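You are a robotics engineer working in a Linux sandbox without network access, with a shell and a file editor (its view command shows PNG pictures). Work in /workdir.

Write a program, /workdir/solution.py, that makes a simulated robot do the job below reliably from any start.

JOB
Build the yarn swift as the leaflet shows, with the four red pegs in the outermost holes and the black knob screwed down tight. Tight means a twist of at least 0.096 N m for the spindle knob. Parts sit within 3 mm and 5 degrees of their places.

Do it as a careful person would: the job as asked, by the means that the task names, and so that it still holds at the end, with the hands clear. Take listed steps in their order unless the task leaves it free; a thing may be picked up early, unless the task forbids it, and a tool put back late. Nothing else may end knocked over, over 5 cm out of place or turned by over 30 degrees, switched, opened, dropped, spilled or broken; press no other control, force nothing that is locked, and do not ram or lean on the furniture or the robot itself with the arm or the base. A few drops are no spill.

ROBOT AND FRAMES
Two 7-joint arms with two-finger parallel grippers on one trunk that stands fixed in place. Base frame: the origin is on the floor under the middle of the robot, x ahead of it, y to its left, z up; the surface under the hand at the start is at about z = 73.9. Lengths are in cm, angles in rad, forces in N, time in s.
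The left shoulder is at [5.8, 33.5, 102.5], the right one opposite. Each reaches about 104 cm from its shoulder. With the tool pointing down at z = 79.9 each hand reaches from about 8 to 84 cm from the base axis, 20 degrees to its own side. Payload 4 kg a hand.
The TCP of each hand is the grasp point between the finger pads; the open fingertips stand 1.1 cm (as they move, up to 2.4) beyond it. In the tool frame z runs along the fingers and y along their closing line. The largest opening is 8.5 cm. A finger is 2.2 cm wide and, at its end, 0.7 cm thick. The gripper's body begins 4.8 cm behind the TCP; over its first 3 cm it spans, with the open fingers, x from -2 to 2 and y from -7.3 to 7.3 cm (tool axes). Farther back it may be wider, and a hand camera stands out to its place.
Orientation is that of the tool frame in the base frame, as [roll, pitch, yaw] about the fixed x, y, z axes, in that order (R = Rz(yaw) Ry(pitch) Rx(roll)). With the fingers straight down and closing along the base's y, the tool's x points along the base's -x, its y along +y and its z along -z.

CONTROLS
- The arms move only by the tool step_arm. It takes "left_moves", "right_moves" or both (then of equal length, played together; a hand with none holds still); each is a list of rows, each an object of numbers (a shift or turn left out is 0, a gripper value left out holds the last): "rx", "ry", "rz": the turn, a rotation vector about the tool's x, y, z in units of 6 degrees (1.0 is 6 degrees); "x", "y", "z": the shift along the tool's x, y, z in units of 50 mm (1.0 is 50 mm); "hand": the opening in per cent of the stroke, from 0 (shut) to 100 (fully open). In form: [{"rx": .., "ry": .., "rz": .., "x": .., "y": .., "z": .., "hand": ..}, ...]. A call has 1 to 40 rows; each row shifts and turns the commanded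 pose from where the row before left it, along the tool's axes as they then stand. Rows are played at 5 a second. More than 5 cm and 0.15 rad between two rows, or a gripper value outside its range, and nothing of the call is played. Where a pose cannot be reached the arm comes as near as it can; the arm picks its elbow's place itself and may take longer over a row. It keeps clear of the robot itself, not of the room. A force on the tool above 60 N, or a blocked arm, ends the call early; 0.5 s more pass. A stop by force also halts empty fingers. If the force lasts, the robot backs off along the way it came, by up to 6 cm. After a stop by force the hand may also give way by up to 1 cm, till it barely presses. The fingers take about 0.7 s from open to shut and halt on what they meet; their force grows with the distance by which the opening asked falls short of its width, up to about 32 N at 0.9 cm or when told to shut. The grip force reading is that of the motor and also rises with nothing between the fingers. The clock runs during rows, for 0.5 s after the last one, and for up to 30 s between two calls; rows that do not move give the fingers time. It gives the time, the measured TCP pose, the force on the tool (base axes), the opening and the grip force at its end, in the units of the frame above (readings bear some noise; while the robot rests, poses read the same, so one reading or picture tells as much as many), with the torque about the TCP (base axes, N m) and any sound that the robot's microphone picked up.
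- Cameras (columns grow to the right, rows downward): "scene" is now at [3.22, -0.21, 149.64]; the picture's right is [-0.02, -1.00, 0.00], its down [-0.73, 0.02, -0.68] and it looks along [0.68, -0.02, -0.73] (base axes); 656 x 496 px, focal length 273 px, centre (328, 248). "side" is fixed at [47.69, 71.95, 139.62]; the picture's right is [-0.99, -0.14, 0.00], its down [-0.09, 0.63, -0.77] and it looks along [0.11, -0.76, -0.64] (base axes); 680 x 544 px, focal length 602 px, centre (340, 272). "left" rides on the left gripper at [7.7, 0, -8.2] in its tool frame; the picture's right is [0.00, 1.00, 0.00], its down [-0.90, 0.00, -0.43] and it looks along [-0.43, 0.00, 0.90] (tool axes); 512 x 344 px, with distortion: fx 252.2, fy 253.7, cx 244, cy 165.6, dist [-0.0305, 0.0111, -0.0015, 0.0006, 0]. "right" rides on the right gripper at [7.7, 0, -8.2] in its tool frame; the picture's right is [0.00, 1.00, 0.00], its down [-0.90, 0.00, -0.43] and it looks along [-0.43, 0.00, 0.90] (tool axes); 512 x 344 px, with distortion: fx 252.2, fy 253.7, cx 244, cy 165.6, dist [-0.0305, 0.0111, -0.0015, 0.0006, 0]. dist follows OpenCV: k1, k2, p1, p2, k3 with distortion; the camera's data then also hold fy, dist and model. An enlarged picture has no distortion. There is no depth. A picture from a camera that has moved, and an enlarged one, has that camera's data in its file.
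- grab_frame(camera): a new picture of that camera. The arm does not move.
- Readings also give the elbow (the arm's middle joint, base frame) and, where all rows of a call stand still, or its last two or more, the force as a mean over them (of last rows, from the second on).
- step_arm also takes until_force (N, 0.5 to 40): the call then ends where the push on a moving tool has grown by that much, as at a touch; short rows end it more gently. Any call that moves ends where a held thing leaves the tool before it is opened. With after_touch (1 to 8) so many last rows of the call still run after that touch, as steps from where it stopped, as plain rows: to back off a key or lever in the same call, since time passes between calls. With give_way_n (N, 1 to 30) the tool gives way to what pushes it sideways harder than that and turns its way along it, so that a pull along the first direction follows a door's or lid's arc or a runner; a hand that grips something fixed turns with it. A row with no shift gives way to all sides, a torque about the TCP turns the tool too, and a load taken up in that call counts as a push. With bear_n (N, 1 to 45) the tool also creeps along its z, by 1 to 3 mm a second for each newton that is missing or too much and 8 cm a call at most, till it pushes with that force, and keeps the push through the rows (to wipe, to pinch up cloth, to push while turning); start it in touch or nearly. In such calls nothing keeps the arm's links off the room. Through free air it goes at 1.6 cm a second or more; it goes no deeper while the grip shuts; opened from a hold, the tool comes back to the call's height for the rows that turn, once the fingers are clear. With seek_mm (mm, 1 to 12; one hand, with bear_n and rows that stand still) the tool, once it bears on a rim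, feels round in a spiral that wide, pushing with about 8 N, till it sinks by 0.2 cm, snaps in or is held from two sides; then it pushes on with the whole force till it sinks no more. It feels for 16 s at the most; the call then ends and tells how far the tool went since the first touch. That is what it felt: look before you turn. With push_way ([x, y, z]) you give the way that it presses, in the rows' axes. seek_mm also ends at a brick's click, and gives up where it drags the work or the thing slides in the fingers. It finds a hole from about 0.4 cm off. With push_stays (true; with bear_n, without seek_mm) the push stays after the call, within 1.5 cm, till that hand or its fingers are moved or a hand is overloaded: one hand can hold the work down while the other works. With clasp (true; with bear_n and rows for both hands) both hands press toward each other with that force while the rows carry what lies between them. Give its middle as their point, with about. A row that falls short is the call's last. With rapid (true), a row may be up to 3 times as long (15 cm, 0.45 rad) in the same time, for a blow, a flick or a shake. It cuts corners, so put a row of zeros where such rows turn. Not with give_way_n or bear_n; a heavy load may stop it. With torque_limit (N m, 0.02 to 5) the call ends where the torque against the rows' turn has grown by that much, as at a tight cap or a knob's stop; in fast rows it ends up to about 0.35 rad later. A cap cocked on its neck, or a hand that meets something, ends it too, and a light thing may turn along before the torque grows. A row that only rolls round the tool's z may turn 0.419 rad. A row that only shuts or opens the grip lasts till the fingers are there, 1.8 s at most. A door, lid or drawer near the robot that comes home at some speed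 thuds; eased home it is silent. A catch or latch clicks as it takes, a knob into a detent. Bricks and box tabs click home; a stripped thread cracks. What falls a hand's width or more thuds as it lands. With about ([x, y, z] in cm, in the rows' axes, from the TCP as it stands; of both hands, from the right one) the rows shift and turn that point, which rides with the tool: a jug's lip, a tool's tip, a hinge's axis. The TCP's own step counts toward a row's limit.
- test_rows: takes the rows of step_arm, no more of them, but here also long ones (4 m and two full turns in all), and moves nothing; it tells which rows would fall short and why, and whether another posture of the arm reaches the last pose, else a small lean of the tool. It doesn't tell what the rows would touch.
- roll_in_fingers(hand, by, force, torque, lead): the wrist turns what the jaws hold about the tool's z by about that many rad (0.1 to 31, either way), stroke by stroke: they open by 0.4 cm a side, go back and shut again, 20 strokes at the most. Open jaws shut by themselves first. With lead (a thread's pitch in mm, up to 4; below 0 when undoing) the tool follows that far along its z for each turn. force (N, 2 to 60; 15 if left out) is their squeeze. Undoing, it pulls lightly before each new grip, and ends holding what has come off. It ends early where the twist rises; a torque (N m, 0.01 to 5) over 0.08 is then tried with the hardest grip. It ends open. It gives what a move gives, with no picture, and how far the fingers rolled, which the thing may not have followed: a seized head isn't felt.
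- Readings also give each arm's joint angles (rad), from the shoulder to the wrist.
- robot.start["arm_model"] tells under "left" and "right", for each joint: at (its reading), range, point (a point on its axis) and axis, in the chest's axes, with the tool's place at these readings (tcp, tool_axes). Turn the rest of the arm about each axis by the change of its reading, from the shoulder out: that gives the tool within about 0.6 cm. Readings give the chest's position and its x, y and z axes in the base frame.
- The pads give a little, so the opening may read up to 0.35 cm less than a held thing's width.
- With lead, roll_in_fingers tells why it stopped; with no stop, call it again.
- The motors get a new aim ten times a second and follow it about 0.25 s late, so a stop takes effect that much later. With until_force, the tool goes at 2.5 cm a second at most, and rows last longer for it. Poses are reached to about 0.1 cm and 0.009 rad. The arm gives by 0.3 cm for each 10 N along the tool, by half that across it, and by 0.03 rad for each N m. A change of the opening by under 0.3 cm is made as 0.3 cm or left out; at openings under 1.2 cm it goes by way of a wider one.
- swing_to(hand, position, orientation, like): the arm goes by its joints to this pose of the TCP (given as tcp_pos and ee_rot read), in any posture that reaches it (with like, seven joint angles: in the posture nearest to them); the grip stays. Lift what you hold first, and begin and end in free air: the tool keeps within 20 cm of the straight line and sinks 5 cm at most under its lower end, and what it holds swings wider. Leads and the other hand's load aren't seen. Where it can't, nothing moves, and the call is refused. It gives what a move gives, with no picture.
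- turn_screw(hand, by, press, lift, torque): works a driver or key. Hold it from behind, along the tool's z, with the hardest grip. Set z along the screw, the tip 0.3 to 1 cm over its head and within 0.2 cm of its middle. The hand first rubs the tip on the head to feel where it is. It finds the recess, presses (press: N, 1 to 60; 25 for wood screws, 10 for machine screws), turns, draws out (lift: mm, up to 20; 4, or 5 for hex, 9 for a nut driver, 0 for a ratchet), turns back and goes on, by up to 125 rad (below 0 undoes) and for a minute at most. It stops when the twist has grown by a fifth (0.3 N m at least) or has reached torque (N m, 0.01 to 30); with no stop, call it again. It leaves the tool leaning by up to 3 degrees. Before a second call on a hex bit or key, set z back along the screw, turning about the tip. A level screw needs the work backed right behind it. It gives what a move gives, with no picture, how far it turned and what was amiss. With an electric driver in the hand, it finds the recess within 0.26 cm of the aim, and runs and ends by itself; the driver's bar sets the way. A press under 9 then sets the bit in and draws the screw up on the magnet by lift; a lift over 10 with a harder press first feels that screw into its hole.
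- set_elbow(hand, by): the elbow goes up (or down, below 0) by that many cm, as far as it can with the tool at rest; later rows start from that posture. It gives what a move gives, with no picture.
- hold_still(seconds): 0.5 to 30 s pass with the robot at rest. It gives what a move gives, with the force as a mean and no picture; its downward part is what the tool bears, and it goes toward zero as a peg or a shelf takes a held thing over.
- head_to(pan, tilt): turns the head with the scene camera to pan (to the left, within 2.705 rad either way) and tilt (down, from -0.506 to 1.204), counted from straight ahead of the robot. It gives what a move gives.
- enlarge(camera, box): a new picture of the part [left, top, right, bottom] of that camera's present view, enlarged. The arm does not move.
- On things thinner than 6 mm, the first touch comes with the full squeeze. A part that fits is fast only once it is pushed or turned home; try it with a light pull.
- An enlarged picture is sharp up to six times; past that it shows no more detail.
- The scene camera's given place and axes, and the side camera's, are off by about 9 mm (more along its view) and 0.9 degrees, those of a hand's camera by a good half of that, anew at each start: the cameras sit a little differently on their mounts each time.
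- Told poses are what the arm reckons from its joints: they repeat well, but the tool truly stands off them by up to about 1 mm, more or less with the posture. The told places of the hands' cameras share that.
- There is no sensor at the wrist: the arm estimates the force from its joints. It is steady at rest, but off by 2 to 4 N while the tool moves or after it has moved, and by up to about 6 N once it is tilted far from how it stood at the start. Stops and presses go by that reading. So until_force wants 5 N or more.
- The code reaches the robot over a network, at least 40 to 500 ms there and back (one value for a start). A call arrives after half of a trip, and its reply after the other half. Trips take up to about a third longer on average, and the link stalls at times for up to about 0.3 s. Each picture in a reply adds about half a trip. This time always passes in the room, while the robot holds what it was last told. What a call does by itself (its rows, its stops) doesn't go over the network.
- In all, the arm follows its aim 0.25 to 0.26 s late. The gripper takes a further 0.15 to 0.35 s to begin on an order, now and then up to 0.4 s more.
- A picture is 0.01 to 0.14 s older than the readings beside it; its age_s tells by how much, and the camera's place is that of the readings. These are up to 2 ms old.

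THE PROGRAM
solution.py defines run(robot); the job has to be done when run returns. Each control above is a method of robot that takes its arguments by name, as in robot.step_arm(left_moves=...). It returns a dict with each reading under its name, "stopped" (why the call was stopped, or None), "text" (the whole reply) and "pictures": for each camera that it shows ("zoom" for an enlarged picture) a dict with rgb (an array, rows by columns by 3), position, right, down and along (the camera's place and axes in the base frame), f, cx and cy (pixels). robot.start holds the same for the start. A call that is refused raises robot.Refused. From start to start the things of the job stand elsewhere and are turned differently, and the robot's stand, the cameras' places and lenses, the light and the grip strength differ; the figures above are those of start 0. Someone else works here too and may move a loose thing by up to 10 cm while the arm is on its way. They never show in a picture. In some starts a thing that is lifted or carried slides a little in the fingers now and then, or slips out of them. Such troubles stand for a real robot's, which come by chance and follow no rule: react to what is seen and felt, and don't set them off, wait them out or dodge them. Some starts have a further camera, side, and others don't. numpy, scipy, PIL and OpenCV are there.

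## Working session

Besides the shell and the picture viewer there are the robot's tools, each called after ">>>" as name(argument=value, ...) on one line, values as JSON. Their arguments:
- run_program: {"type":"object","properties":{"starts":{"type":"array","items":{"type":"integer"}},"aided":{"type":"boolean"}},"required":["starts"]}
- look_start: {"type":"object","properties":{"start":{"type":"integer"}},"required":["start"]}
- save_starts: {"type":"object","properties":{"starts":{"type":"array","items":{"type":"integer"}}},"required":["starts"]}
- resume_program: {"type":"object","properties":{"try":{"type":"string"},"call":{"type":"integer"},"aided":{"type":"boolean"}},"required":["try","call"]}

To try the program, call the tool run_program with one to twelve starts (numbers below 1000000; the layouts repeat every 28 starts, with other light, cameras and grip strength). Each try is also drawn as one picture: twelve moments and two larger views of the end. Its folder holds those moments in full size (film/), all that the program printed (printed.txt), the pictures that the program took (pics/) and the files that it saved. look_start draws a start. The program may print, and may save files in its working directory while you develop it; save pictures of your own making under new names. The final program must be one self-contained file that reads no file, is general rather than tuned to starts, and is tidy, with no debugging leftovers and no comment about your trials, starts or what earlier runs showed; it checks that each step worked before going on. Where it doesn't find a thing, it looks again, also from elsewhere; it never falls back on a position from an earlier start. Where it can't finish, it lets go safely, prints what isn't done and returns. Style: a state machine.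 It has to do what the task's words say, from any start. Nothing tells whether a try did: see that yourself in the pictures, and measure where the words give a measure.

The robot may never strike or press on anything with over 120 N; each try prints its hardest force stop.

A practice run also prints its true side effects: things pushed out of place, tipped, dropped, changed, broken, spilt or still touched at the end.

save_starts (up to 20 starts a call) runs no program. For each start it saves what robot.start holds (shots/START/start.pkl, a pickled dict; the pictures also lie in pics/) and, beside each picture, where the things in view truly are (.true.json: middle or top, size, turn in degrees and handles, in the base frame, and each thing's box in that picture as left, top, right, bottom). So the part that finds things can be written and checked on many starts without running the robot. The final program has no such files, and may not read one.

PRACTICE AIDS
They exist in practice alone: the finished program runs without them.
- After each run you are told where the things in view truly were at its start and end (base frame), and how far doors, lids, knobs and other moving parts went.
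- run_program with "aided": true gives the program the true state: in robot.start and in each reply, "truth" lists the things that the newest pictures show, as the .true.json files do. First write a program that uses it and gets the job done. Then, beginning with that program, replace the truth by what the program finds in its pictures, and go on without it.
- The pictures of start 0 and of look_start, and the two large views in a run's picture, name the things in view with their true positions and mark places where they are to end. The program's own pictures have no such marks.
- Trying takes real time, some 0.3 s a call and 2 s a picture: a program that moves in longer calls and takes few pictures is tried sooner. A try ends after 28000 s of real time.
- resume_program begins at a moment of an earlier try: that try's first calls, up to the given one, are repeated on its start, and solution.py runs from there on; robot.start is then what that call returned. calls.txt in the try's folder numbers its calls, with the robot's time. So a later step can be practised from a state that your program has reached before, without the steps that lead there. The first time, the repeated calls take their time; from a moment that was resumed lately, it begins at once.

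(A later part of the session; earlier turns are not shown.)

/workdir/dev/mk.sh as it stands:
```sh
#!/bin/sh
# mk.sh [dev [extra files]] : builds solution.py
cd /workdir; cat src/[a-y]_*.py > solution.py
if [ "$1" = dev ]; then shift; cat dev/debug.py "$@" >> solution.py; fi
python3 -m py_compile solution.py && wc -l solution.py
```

>>> run_program(starts=[20,21,22,23,24,25,26,27,254,258,263,265], aided=true)

```text
start 20: the program ran to its end; ended at 1229 s after 1132 calls; force stops 0; side effects: none; picture: runs/053_start20/film.png
truly, at the start (base frame, cm): swift foot middle [72.8, 17.4, 77.6], turned -83.0 degrees; bearing collar middle [58.8, -11.7, 74.8], turned -66.0 degrees; pale swift arm middle [52.1, 34.2, 74.9], turned -83.0 degrees; dark swift arm middle [63.2, -3.4, 74.9], turned -83.0 degrees; red swift peg middle [66.3, 52.5, 78.6], turned -83.0 degrees; red swift peg middle [72.2, 53.3, 78.6], turned -83.0 degrees; red swift peg middle [67.0, 46.6, 78.6], turned -83.0 degrees; red swift peg middle [72.9, 47.4, 78.6], turned -83.0 degrees; spindle knob middle [81.8, -20.6, 75.5], turned -113.0 degrees; green project tray middle [66.9, 16.6, 74.4], turned -83.0 degrees
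truly, at the end (base frame, cm): swift foot middle [66.1, 26.0, 77.6], turned -97.0 degrees; bearing collar middle [66.1, 26.1, 77.1], turned -92.0 degrees; pale swift arm middle [66.1, 26.1, 78.8], turned -53.0 degrees; dark swift arm middle [66.1, 26.1, 78.8], turned 37.0 degrees; red swift peg middle [54.1, 42.0, 82.9], turned 119.0 degrees; red swift peg middle [78.0, 10.2, 82.9], turned -83.0 degrees; red swift peg middle [82.1, 38.0, 82.9], turned -83.0 degrees; red swift peg middle [50.2, 14.2, 82.9], turned -142.0 degrees; spindle knob middle [66.1, 26.0, 81.4], turned -132.0 degrees
INJECTED DROP foot at [65.77 26.15 82.32] call 75
set_down: still held after the injected drop
INJECTED DROP collar at [65.23 21.55 85.07] call 107
line_up: the collar is not in the hand
INJECTED DROP peg at [65.17 50.45 85.98] call 567
line_up: the peg is not in the hand
The yarn swift is built.

start 21: the program ran to its end; ended at 1203 s after 874 calls; force stops 0; side effects: wj peg3 on the floor; picture: runs/053_start21/film.png
truly, at the start (base frame, cm): swift foot middle [72.7, 7.3, 77.3], turned -77.0 degrees; bearing collar middle [76.5, -28.1, 74.5], turned 129.0 degrees; pale swift arm middle [50.7, 21.6, 74.6], turned -77.0 degrees; dark swift arm middle [65.4, -14.0, 74.6], turned -77.0 degrees; red swift peg middle [62.6, 41.0, 78.3], turned -77.0 degrees; red swift peg middle [68.3, 42.3, 78.3], turned -77.0 degrees; red swift peg middle [63.9, 35.3, 78.3], turned -77.0 degrees; red swift peg middle [69.6, 36.6, 78.3], turned -77.0 degrees; spindle knob middle [73.2, -20.1, 75.2], turned 111.0 degrees; green project tray middle [66.9, 5.9, 74.2], turned -77.0 degrees
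truly, at the end (base frame, cm): swift foot middle [63.1, 17.4, 77.3], turned -89.0 degrees; bearing collar middle [63.0, 17.3, 76.9], turned 179.0 degrees; pale swift arm middle [63.1, 17.4, 78.5], turned -53.0 degrees; dark swift arm middle [63.1, 17.3, 78.6], turned -143.0 degrees; red swift peg middle [78.9, 29.2, 81.4], turned -78.0 degrees; red swift peg middle [68.3, 42.3, 78.3], turned -77.0 degrees; red swift peg middle [24.3, 21.0, 0.1], turned 108.0 degrees; red swift peg middle [69.6, 36.7, 78.3], turned -77.0 degrees; spindle knob middle [63.1, 17.4, 81.0], turned 141.0 degrees
INJECTED DROP foot at [71.06  8.68 81.98] call 75
set_down: still held after the injected drop
INJECTED DROP knob at [69.53 -8.38 85.77] call 358
line_up: the knob is not in the hand
INJECTED DROP peg at [50.16 15.3  87.2 ] call 577
line_up: the peg is not in the hand
survey: not found: peg 2
survey: not found: peg 2
survey: not found: peg 2
survey: not found: peg 2
survey: not found: peg 2
survey: not found: peg 2
survey: not found: peg 2
survey: not found: peg 2
survey: not found: peg 2
survey: not found: peg 2
survey: not found: peg 2
survey: not found: peg 2
survey: not found: peg 2
survey: not found: peg 2
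Not done: seating the peg 2, seating the peg 3, seating the peg 4

start 22: the program ran to its end; ended at 1624 s after 942 calls; force stops 0; side effects: none; picture: runs/053_start22/film.png
truly, at the start (base frame, cm): swift foot middle [61.7, -5.4, 77.5], turned -97.0 degrees; bearing collar middle [60.4, -34.5, 74.7], turned 164.0 degrees; pale swift arm middle [46.0, 15.7, 74.8], turned -97.0 degrees; dark swift arm middle [47.3, -22.7, 74.8], turned -97.0 degrees; red swift peg middle [64.0, 29.7, 78.5], turned -97.0 degrees; red swift peg middle [69.8, 28.9, 78.5], turned -97.0 degrees; red swift peg middle [63.3, 23.9, 78.5], turned -97.0 degrees; red swift peg middle [69.1, 23.1, 78.5], turned -97.0 degrees; spindle knob middle [53.0, -27.0, 75.4], turned 24.0 degrees; green project tray middle [55.7, -4.7, 74.4], turned -97.0 degrees
truly, at the end (base frame, cm): swift foot middle [61.5, -5.2, 77.5], turned -108.0 degrees; bearing collar middle [61.5, -5.2, 77.1], turned 161.0 degrees; pale swift arm middle [61.5, -5.3, 78.7], turned -63.0 degrees; dark swift arm middle [61.4, -5.2, 78.7], turned 27.0 degrees; red swift peg middle [78.8, 3.5, 82.7], turned -98.0 degrees; red swift peg middle [52.8, 12.1, 82.7], turned -179.0 degrees; red swift peg middle [44.0, -14.0, 82.7], turned -167.0 degrees; red swift peg middle [70.3, -22.7, 82.7], turned -97.0 degrees; spindle knob middle [61.5, -5.2, 81.2], turned -75.0 degrees
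INJECTED DROP collar at [ 60.47 -29.57  84.78] call 79
line_up: the collar is not in the hand
fetch: the knob is not in the hand
INJECTED DROP peg at [69.8  28.84 88.61] call 540
line_up: the peg is not in the hand
line_up: the hand cannot set the peg 4 down
INJECTED DROP peg at [65.76 15.18 79.11] call 773
set_down: the peg is not in the hand
The yarn swift is built.

start 23: the program ran to its end; ended at 1649 s after 1074 calls; force stops 0; side effects: none; picture: runs/053_start23/film.png
truly, at the start (base frame, cm): swift foot middle [71.5, -13.0, 78.2], turned -101.0 degrees; bearing collar middle [68.8, -46.2, 75.5], turned 92.0 degrees; pale swift arm middle [55.2, 3.0, 75.6], turned -100.0 degrees; dark swift arm middle [56.2, -28.9, 75.6], turned -101.0 degrees; red swift peg middle [76.0, 21.0, 79.2], turned -101.0 degrees; red swift peg middle [81.6, 19.9, 79.2], turned -101.0 degrees; red swift peg middle [74.9, 15.4, 79.2], turned -101.0 degrees; red swift peg middle [80.5, 14.3, 79.2], turned -101.0 degrees; spindle knob middle [60.7, -43.9, 76.2], turned -115.0 degrees; green project tray middle [65.6, -11.8, 75.2], turned -101.0 degrees
truly, at the end (base frame, cm): swift foot middle [66.3, 4.7, 78.2], turned -110.0 degrees; bearing collar middle [66.3, 4.7, 77.8], turned 124.0 degrees; pale swift arm middle [66.4, 4.7, 79.4], turned -86.0 degrees; dark swift arm middle [66.4, 4.7, 79.4], turned -176.0 degrees; red swift peg middle [47.4, 3.5, 83.3], turned -87.0 degrees; red swift peg middle [67.8, -14.2, 83.3], turned -52.0 degrees; red swift peg middle [65.0, 23.7, 83.3], turned 77.0 degrees; red swift peg middle [85.3, 6.0, 83.3], turned -136.0 degrees; spindle knob middle [66.3, 4.7, 81.8], turned -41.0 degrees
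INJECTED DROP foot at [ 71.02 -11.03  82.72] call 78
set_down: still held after the injected drop
INJECTED DROP knob at [ 60.32 -43.77  84.52] call 355
line_up: the knob is not in the hand
INJECTED DROP peg at [77.68  6.7  86.81] call 485
line_up: the peg is not in the hand
INJECTED DROP peg at [58.3  12.85 88.07] call 627
line_up: the peg is not in the hand
INJECTED DROP peg at [55.87 11.68 84.78] call 768
set_down: the peg is not in the hand
The yarn swift is built.

start 24: the program ran to its end; ended at 1977 s after 1532 calls; force stops 0; side effects: none; picture: runs/053_start24/film.png
truly, at the start (base frame, cm): swift foot middle [62.8, 1.9, 78.5], turned -79.0 degrees; bearing collar middle [67.3, -19.7, 75.7], turned 52.0 degrees; pale swift arm middle [41.5, 16.9, 75.8], turned -79.0 degrees; dark swift arm middle [54.6, -18.8, 75.8], turned -79.0 degrees; red swift peg middle [54.1, 35.5, 79.5], turned -79.0 degrees; red swift peg middle [59.8, 36.6, 79.5], turned -79.0 degrees; red swift peg middle [55.2, 29.8, 79.5], turned -79.0 degrees; red swift peg middle [60.9, 30.9, 79.5], turned -79.0 degrees; spindle knob middle [69.6, -36.6, 76.4], turned 74.0 degrees; green project tray middle [56.9, 0.7, 75.4], turned -79.0 degrees
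truly, at the end (base frame, cm): swift foot middle [62.9, 1.8, 78.5], turned -84.0 degrees; bearing collar middle [62.9, 1.8, 78.0], turned 81.0 degrees; pale swift arm middle [62.9, 1.8, 79.7], turned -21.0 degrees; dark swift arm middle [62.9, 1.7, 79.6], turned 69.0 degrees; red swift peg middle [80.9, -5.1, 83.6], turned -25.0 degrees; red swift peg middle [69.9, 19.6, 83.6], turned -51.0 degrees; red swift peg middle [44.9, 8.7, 83.6], turned -117.0 degrees; red swift peg middle [55.9, -16.2, 83.6], turned -111.0 degrees; spindle knob middle [62.9, 1.8, 82.1], turned -104.0 degrees
INJECTED DROP peg at [60.93 29.05 89.58] call 400
line_up: the peg is not in the hand
INJECTED DROP peg at [65.6   2.39 89.68] call 635
line_up: the peg is not in the hand
push: the hand met something above the peg 4
INJECTED DROP peg at [74.93 23.61 91.63] call 1378
set_down: the peg is not in the hand
The yarn swift is built.

start 25: the program ran to its end; ended at 1030 s after 822 calls; force stops 0; side effects: none; picture: runs/053_start25/film.png
truly, at the start (base frame, cm): swift foot middle [66.6, 16.3, 77.8], turned -77.0 degrees; bearing collar middle [69.9, -20.8, 75.0], turned -8.0 degrees; pale swift arm middle [44.5, 30.6, 75.1], turned -77.0 degrees; dark swift arm middle [59.3, -5.0, 75.1], turned -77.0 degrees; red swift peg middle [56.4, 50.0, 78.8], turned -77.0 degrees; red swift peg middle [62.1, 51.3, 78.8], turned -77.0 degrees; red swift peg middle [57.8, 44.3, 78.8], turned -77.0 degrees; red swift peg middle [63.5, 45.6, 78.8], turned -77.0 degrees; spindle knob middle [80.2, -26.1, 75.1], turned -21.0 degrees; green project tray middle [60.8, 14.9, 74.7], turned -77.0 degrees
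truly, at the end (base frame, cm): swift foot middle [66.6, 16.3, 77.8], turned -80.0 degrees; bearing collar middle [66.6, 16.4, 77.4], turned 7.0 degrees; pale swift arm middle [66.6, 16.4, 79.0], turned -42.0 degrees; dark swift arm middle [66.6, 16.4, 79.0], turned 48.0 degrees; red swift peg middle [79.7, 30.9, 83.0], turned -77.0 degrees; red swift peg middle [53.6, 1.9, 83.0], turned -77.0 degrees; red swift peg middle [52.1, 29.4, 83.0], turned -169.0 degrees; red swift peg middle [81.1, 3.3, 83.0], turned -76.0 degrees; spindle knob middle [66.6, 16.3, 81.5], turned -67.0 degrees
INJECTED DROP collar at [67.97 -5.99 85.38] call 76
line_up: the collar is not in the hand
INJECTED DROP peg at [53.88 20.06 86.87] call 521
line_up: the peg is not in the hand
The yarn swift is built.

start 26: the program ran to its end; ended at 1205 s after 948 calls; force stops 0; side effects: none; picture: runs/053_start26/film.png
truly, at the start (base frame, cm): swift foot middle [68.1, 5.9, 77.6], turned -81.0 degrees; bearing collar middle [76.7, -26.5, 74.8], turned 129.0 degrees; pale swift arm middle [47.6, 21.3, 74.9], turned -81.0 degrees; dark swift arm middle [59.2, -14.2, 74.9], turned -81.0 degrees; red swift peg middle [60.6, 39.2, 78.5], turned -81.0 degrees; red swift peg middle [66.2, 40.1, 78.5], turned -81.0 degrees; red swift peg middle [61.5, 33.6, 78.5], turned -81.0 degrees; red swift peg middle [67.1, 34.4, 78.5], turned -81.0 degrees; spindle knob middle [69.6, -26.6, 75.5], turned -175.0 degrees; green project tray middle [62.1, 4.9, 74.5], turned -81.0 degrees
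truly, at the end (base frame, cm): swift foot middle [61.0, 15.6, 77.6], turned -86.0 degrees; bearing collar middle [61.0, 15.6, 77.1], turned 172.0 degrees; pale swift arm middle [61.0, 15.6, 78.7], turned -62.0 degrees; dark swift arm middle [61.0, 15.7, 78.7], turned 28.0 degrees; red swift peg middle [52.2, 32.4, 82.6], turned 142.0 degrees; red swift peg middle [44.3, 6.8, 82.6], turned -94.0 degrees; red swift peg middle [77.8, 24.4, 82.6], turned -94.0 degrees; red swift peg middle [69.9, -1.1, 82.6], turned -97.0 degrees; spindle knob middle [61.0, 15.6, 81.1], turned -31.0 degrees
INJECTED DROP peg at [67.16 33.56 88.51] call 437
line_up: the peg is not in the hand
The yarn swift is built.

start 27: the program ran to its end; ended at 1551 s after 1173 calls; force stops 0; side effects: none; picture: runs/053_start27/film.png
truly, at the start (base frame, cm): swift foot middle [70.1, 13.3, 79.0], turned -80.0 degrees; bearing collar middle [69.4, -18.0, 76.2], turned 154.0 degrees; pale swift arm middle [48.9, 28.9, 76.3], turned -80.0 degrees; dark swift arm middle [61.6, -7.5, 76.3], turned -80.0 degrees; red swift peg middle [62.0, 47.5, 80.0], turned -80.0 degrees; red swift peg middle [67.7, 48.5, 80.0], turned -80.0 degrees; red swift peg middle [63.0, 41.7, 80.0], turned -80.0 degrees; red swift peg middle [68.7, 42.8, 80.0], turned -80.0 degrees; spindle knob middle [73.5, -10.2, 76.9], turned 74.0 degrees
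truly, at the end (base frame, cm): swift foot middle [61.5, 22.6, 79.0], turned -88.0 degrees; bearing collar middle [61.5, 22.6, 78.5], turned -161.0 degrees; pale swift arm middle [61.4, 22.6, 80.2], turned -35.0 degrees; dark swift arm middle [61.4, 22.6, 80.1], turned 53.0 degrees; red swift peg middle [77.3, 11.4, 84.2], turned 108.0 degrees; red swift peg middle [49.8, 7.0, 84.1], turned -67.0 degrees; red swift peg middle [73.0, 38.3, 84.1], turned -67.0 degrees; red swift peg middle [45.4, 33.9, 84.2], turned 118.0 degrees; spindle knob middle [61.5, 22.6, 82.7], turned -96.0 degrees
INJECTED DROP collar at [61.75 17.3  86.56] call 110
line_up: the collar is not in the hand
line_up: the peg is not in the hand
INJECTED DROP peg at [69.21 33.29 87.52] call 702
line_up: the peg is not in the hand
line_up: the hand cannot set the peg 3 down
fetch: the peg is not in the hand
The yarn swift is built.

start 254: the program ran to its end; ended at 2070 s after 1706 calls; force stops 0; side effects: wj peg3 on the floor; picture: runs/053_start254/film.png
truly, at the start (base frame, cm): swift foot middle [65.1, -15.0, 78.9], turned -95.0 degrees; bearing collar middle [63.6, -41.2, 76.1], turned -52.0 degrees; pale swift arm middle [48.2, 0.0, 76.2], turned -95.0 degrees; dark swift arm middle [51.4, -32.8, 76.2], turned -95.0 degrees; red swift peg middle [66.3, 20.1, 79.9], turned -95.0 degrees; red swift peg middle [72.2, 19.6, 79.9], turned -95.0 degrees; red swift peg middle [65.8, 14.3, 79.9], turned -95.0 degrees; red swift peg middle [71.6, 13.8, 79.9], turned -95.0 degrees; spindle knob middle [59.1, -50.0, 76.8], turned 87.0 degrees; green project tray middle [59.2, -14.4, 75.8], turned -95.0 degrees
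truly, at the end (base frame, cm): swift foot middle [59.0, 1.4, 78.9], turned -106.0 degrees; bearing collar middle [59.0, 1.4, 78.4], turned -38.0 degrees; pale swift arm middle [59.1, 1.4, 80.1], turned 105.0 degrees; dark swift arm middle [59.1, 1.4, 80.1], turned -163.0 degrees; red swift peg middle [64.1, -17.5, 84.1], turned -56.0 degrees; red swift peg middle [77.7, 7.1, 84.0], turned -126.0 degrees; red swift peg middle [34.5, 28.4, 1.6], turned 76.0 degrees; red swift peg middle [97.4, 33.1, 75.6], turned 46.0 degrees; spindle knob middle [59.0, 1.4, 82.6], turned -90.0 degrees
truly, parts that move: bead organiser red lid turns from 0 (shut) to 110 (open) degrees: -0 at the start, -0 to -0 on the way, -0 at the end; bead organiser orange lid turns from 0 (shut) to 110 (open) degrees: -0 at the start, -0 to -0 on the way, -0 at the end
INJECTED DROP collar at [ 63.14 -36.48  86.28] call 116
line_up: the collar is not in the hand
INJECTED DROP peg at [66.15 20.02 85.57] call 591
line_up: still held after the injected drop
set_down: the left arm was stopped: stopped in row 5 (left hand): the arm was blocked; the commanded pose is now the measured one
verify: the peg 1 is not seated
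fetch: the peg 4 is not where it was
line_up: the peg is not in the hand
line_up: the right arm fell short
detour: the peg 3 is not where it was
survey: not found: peg 3
detour: the peg 3 is not where it was
detour: the peg 3 is not where it was
survey: not found: peg 3
INJECTED DROP peg at [43.97  4.31 94.26] call 1600
line_up: the peg is not in the hand
verify: the peg 1 is not seated
survey: not found: peg 1, peg 3
detour: the peg 1 is not where it was
detour: the peg 1 is not where it was
Not done: seating the peg 1, seating the peg 3

start 258: the program ran to its end; ended at 1557 s after 1240 calls; force stops 0; side effects: none; picture: runs/053_start258/film.png
truly, at the start (base frame, cm): swift foot middle [60.5, 17.3, 77.7], turned -87.0 degrees; bearing collar middle [64.7, -6.7, 74.9], turned 17.0 degrees; pale swift arm middle [41.4, 35.1, 75.0], turned -87.0 degrees; dark swift arm middle [49.6, -2.1, 75.0], turned -87.0 degrees; red swift peg middle [56.4, 51.9, 78.6], turned -87.0 degrees; red swift peg middle [62.2, 52.2, 78.6], turned -87.0 degrees; red swift peg middle [56.7, 46.1, 78.6], turned -87.0 degrees; red swift peg middle [62.5, 46.4, 78.6], turned -87.0 degrees; spindle knob middle [65.3, -12.8, 75.6], turned -110.0 degrees; green project tray middle [54.5, 17.0, 74.5], turned -87.0 degrees
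truly, at the end (base frame, cm): swift foot middle [60.7, 17.5, 77.7], turned -96.0 degrees; bearing collar middle [60.7, 17.5, 77.2], turned 15.0 degrees; pale swift arm middle [60.7, 17.6, 78.8], turned -51.0 degrees; dark swift arm middle [60.7, 17.6, 78.8], turned 40.0 degrees; red swift peg middle [75.6, 29.9, 82.8], turned -86.0 degrees; red swift peg middle [45.9, 5.3, 82.8], turned -147.0 degrees; red swift peg middle [78.2, 29.4, 74.4], turned 127.0 degrees; red swift peg middle [72.9, 2.7, 82.8], turned 76.0 degrees; spindle knob middle [60.7, 17.5, 81.3], turned 25.0 degrees
fetch: the collar is not in the hand
INJECTED DROP collar at [67.39 -1.98 80.75] call 104
line_up: the collar is not in the hand
INJECTED DROP knob at [63.51 -3.3  86.02] call 350
line_up: the knob is not in the hand
line_up: the foot is not seen clearly
survey: the left arm fell short
INJECTED DROP peg at [64.5  37.08 84.24] call 585
line_up: still held after the injected drop
set_down: the left arm fell short
survey: not found: peg 1
survey: not found: peg 4
INJECTED DROP peg at [58.15 37.67 86.02] call 797
line_up: the peg is not in the hand
detour: the peg 4 is not where it was
detour: the peg 4 is not where it was
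detour: the peg 4 is not where it was
survey: not found: peg 4
detour: the peg 4 is not where it was
detour: the peg 4 is not where it was
detour: the peg 4 is not where it was
Not done: seating the peg 4

start 263: the program ran to its end; ended at 1808 s after 1599 calls; force stops 0; side effects: none; picture: runs/053_start263/film.png
truly, at the start (base frame, cm): swift foot middle [63.3, -0.1, 77.3], turned -87.0 degrees; bearing collar middle [63.9, -23.8, 74.6], turned -167.0 degrees; pale swift arm middle [44.5, 17.1, 74.7], turned -87.0 degrees; dark swift arm middle [52.6, -19.0, 74.7], turned -87.0 degrees; red swift peg middle [59.0, 33.5, 78.2], turned -87.0 degrees; red swift peg middle [64.6, 33.8, 78.2], turned -87.0 degrees; red swift peg middle [59.4, 27.9, 78.2], turned -87.0 degrees; red swift peg middle [65.0, 28.2, 78.2], turned -87.0 degrees; spindle knob middle [69.3, -38.4, 75.2], turned -3.0 degrees; green project tray middle [57.3, -0.4, 74.2], turned -87.0 degrees
truly, at the end (base frame, cm): swift foot middle [63.4, 0.0, 77.3], turned -99.0 degrees; bearing collar middle [63.4, 0.0, 76.8], turned -170.0 degrees; pale swift arm middle [63.3, 0.0, 78.4], turned -56.0 degrees; dark swift arm middle [63.3, 0.1, 78.4], turned -146.0 degrees; red swift peg middle [73.9, -15.4, 82.2], turned -144.0 degrees; red swift peg middle [47.8, -10.5, 82.2], turned -65.0 degrees; red swift peg middle [85.6, 14.3, 74.1], turned 86.0 degrees; red swift peg middle [78.8, 10.7, 82.2], turned -69.0 degrees; spindle knob middle [63.4, 0.0, 80.8], turned 27.0 degrees
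INJECTED DROP knob at [ 65.59 -14.37  85.51] call 288
line_up: the knob is not in the hand
INJECTED DROP peg at [74.53 14.63 88.12] call 421
line_up: the peg is not in the hand
INJECTED DROP peg at [53.21  9.02 87.01] call 553
line_up: the peg is not in the hand
verify: the peg 1 is not seated
INJECTED DROP peg at [75.18 18.22 78.25] call 1086
set_down: the peg is not in the hand
fetch: the peg 3 is not where it was
detour: the peg 3 is not where it was
detour: the peg 3 is not where it was
detour: the peg 3 is not where it was
detour: the peg 3 is not where it was
detour: the peg 3 is not where it was
detour: the peg 3 is not where it was
detour: the peg 3 is not where it was
detour: the peg 3 is not where it was
detour: the peg 4 is not where it was
survey: not found: peg 4
detour: the peg 4 is not where it was
Not done: seating the peg 4

start 265: the program ran to its end; ended at 1349 s after 1073 calls; force stops 0; side effects: none; picture: runs/053_start265/film.png
truly, at the start (base frame, cm): swift foot middle [74.9, 20.9, 78.0], turned -78.0 degrees; bearing collar middle [77.1, -10.5, 75.1], turned 98.0 degrees; pale swift arm middle [53.0, 36.0, 75.2], turned -78.0 degrees; dark swift arm middle [67.0, -0.5, 75.2], turned -78.0 degrees; red swift peg middle [65.6, 55.4, 79.0], turned -78.0 degrees; red swift peg middle [71.4, 56.6, 79.0], turned -78.0 degrees; red swift peg middle [66.8, 49.6, 79.0], turned -78.0 degrees; red swift peg middle [72.6, 50.8, 79.0], turned -78.0 degrees; spindle knob middle [81.8, -5.4, 75.8], turned -54.0 degrees; green project tray middle [69.1, 19.7, 74.8], turned -78.0 degrees
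truly, at the end (base frame, cm): swift foot middle [65.6, 31.3, 78.0], turned -78.0 degrees; bearing collar middle [65.5, 31.3, 77.5], turned 116.0 degrees; pale swift arm middle [65.5, 31.3, 79.2], turned -33.0 degrees; dark swift arm middle [65.5, 31.3, 79.2], turned 57.0 degrees; red swift peg middle [76.4, 47.8, 83.2], turned -67.0 degrees; red swift peg middle [54.6, 14.7, 83.2], turned -67.0 degrees; red swift peg middle [82.2, 20.5, 83.3], turned 96.0 degrees; red swift peg middle [48.9, 42.1, 83.3], turned 28.0 degrees; spindle knob middle [65.6, 31.3, 81.7], turned -84.0 degrees
INJECTED DROP collar at [76.38 -9.85 81.39] call 110
line_up: the collar is not in the hand
INJECTED DROP knob at [75.62  7.93 86.38] call 351
line_up: the knob is not in the hand
line_up: the foot is not seen clearly
INJECTED DROP peg at [65.64 47.59 86.27] call 666
line_up: still held after the injected drop
set_down: the peg is not in the hand
INJECTED DROP peg at [73.5  43.51 86.57] call 796
line_up: the peg is not in the hand
INJECTED DROP peg at [59.   50.78 79.93] call 925
set_down: the peg is not in the hand
The yarn swift is built.
```

```bash
cd /workdir && ls runs | tail -20 && dev/mk.sh && wc solution.py && diff solution.py dev/solution_053.py && echo same
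```

```text
050_start26
050_start273
050_start3
050_start5
050_start6
050_start9
051_start0
052_start273
053_start20
053_start21
053_start22
053_start23
053_start24
053_start25
053_start254
053_start258
053_start26
053_start263
053_start265
053_start27
2253 solution.py
  2253  13079 112150 solution.py
same
```

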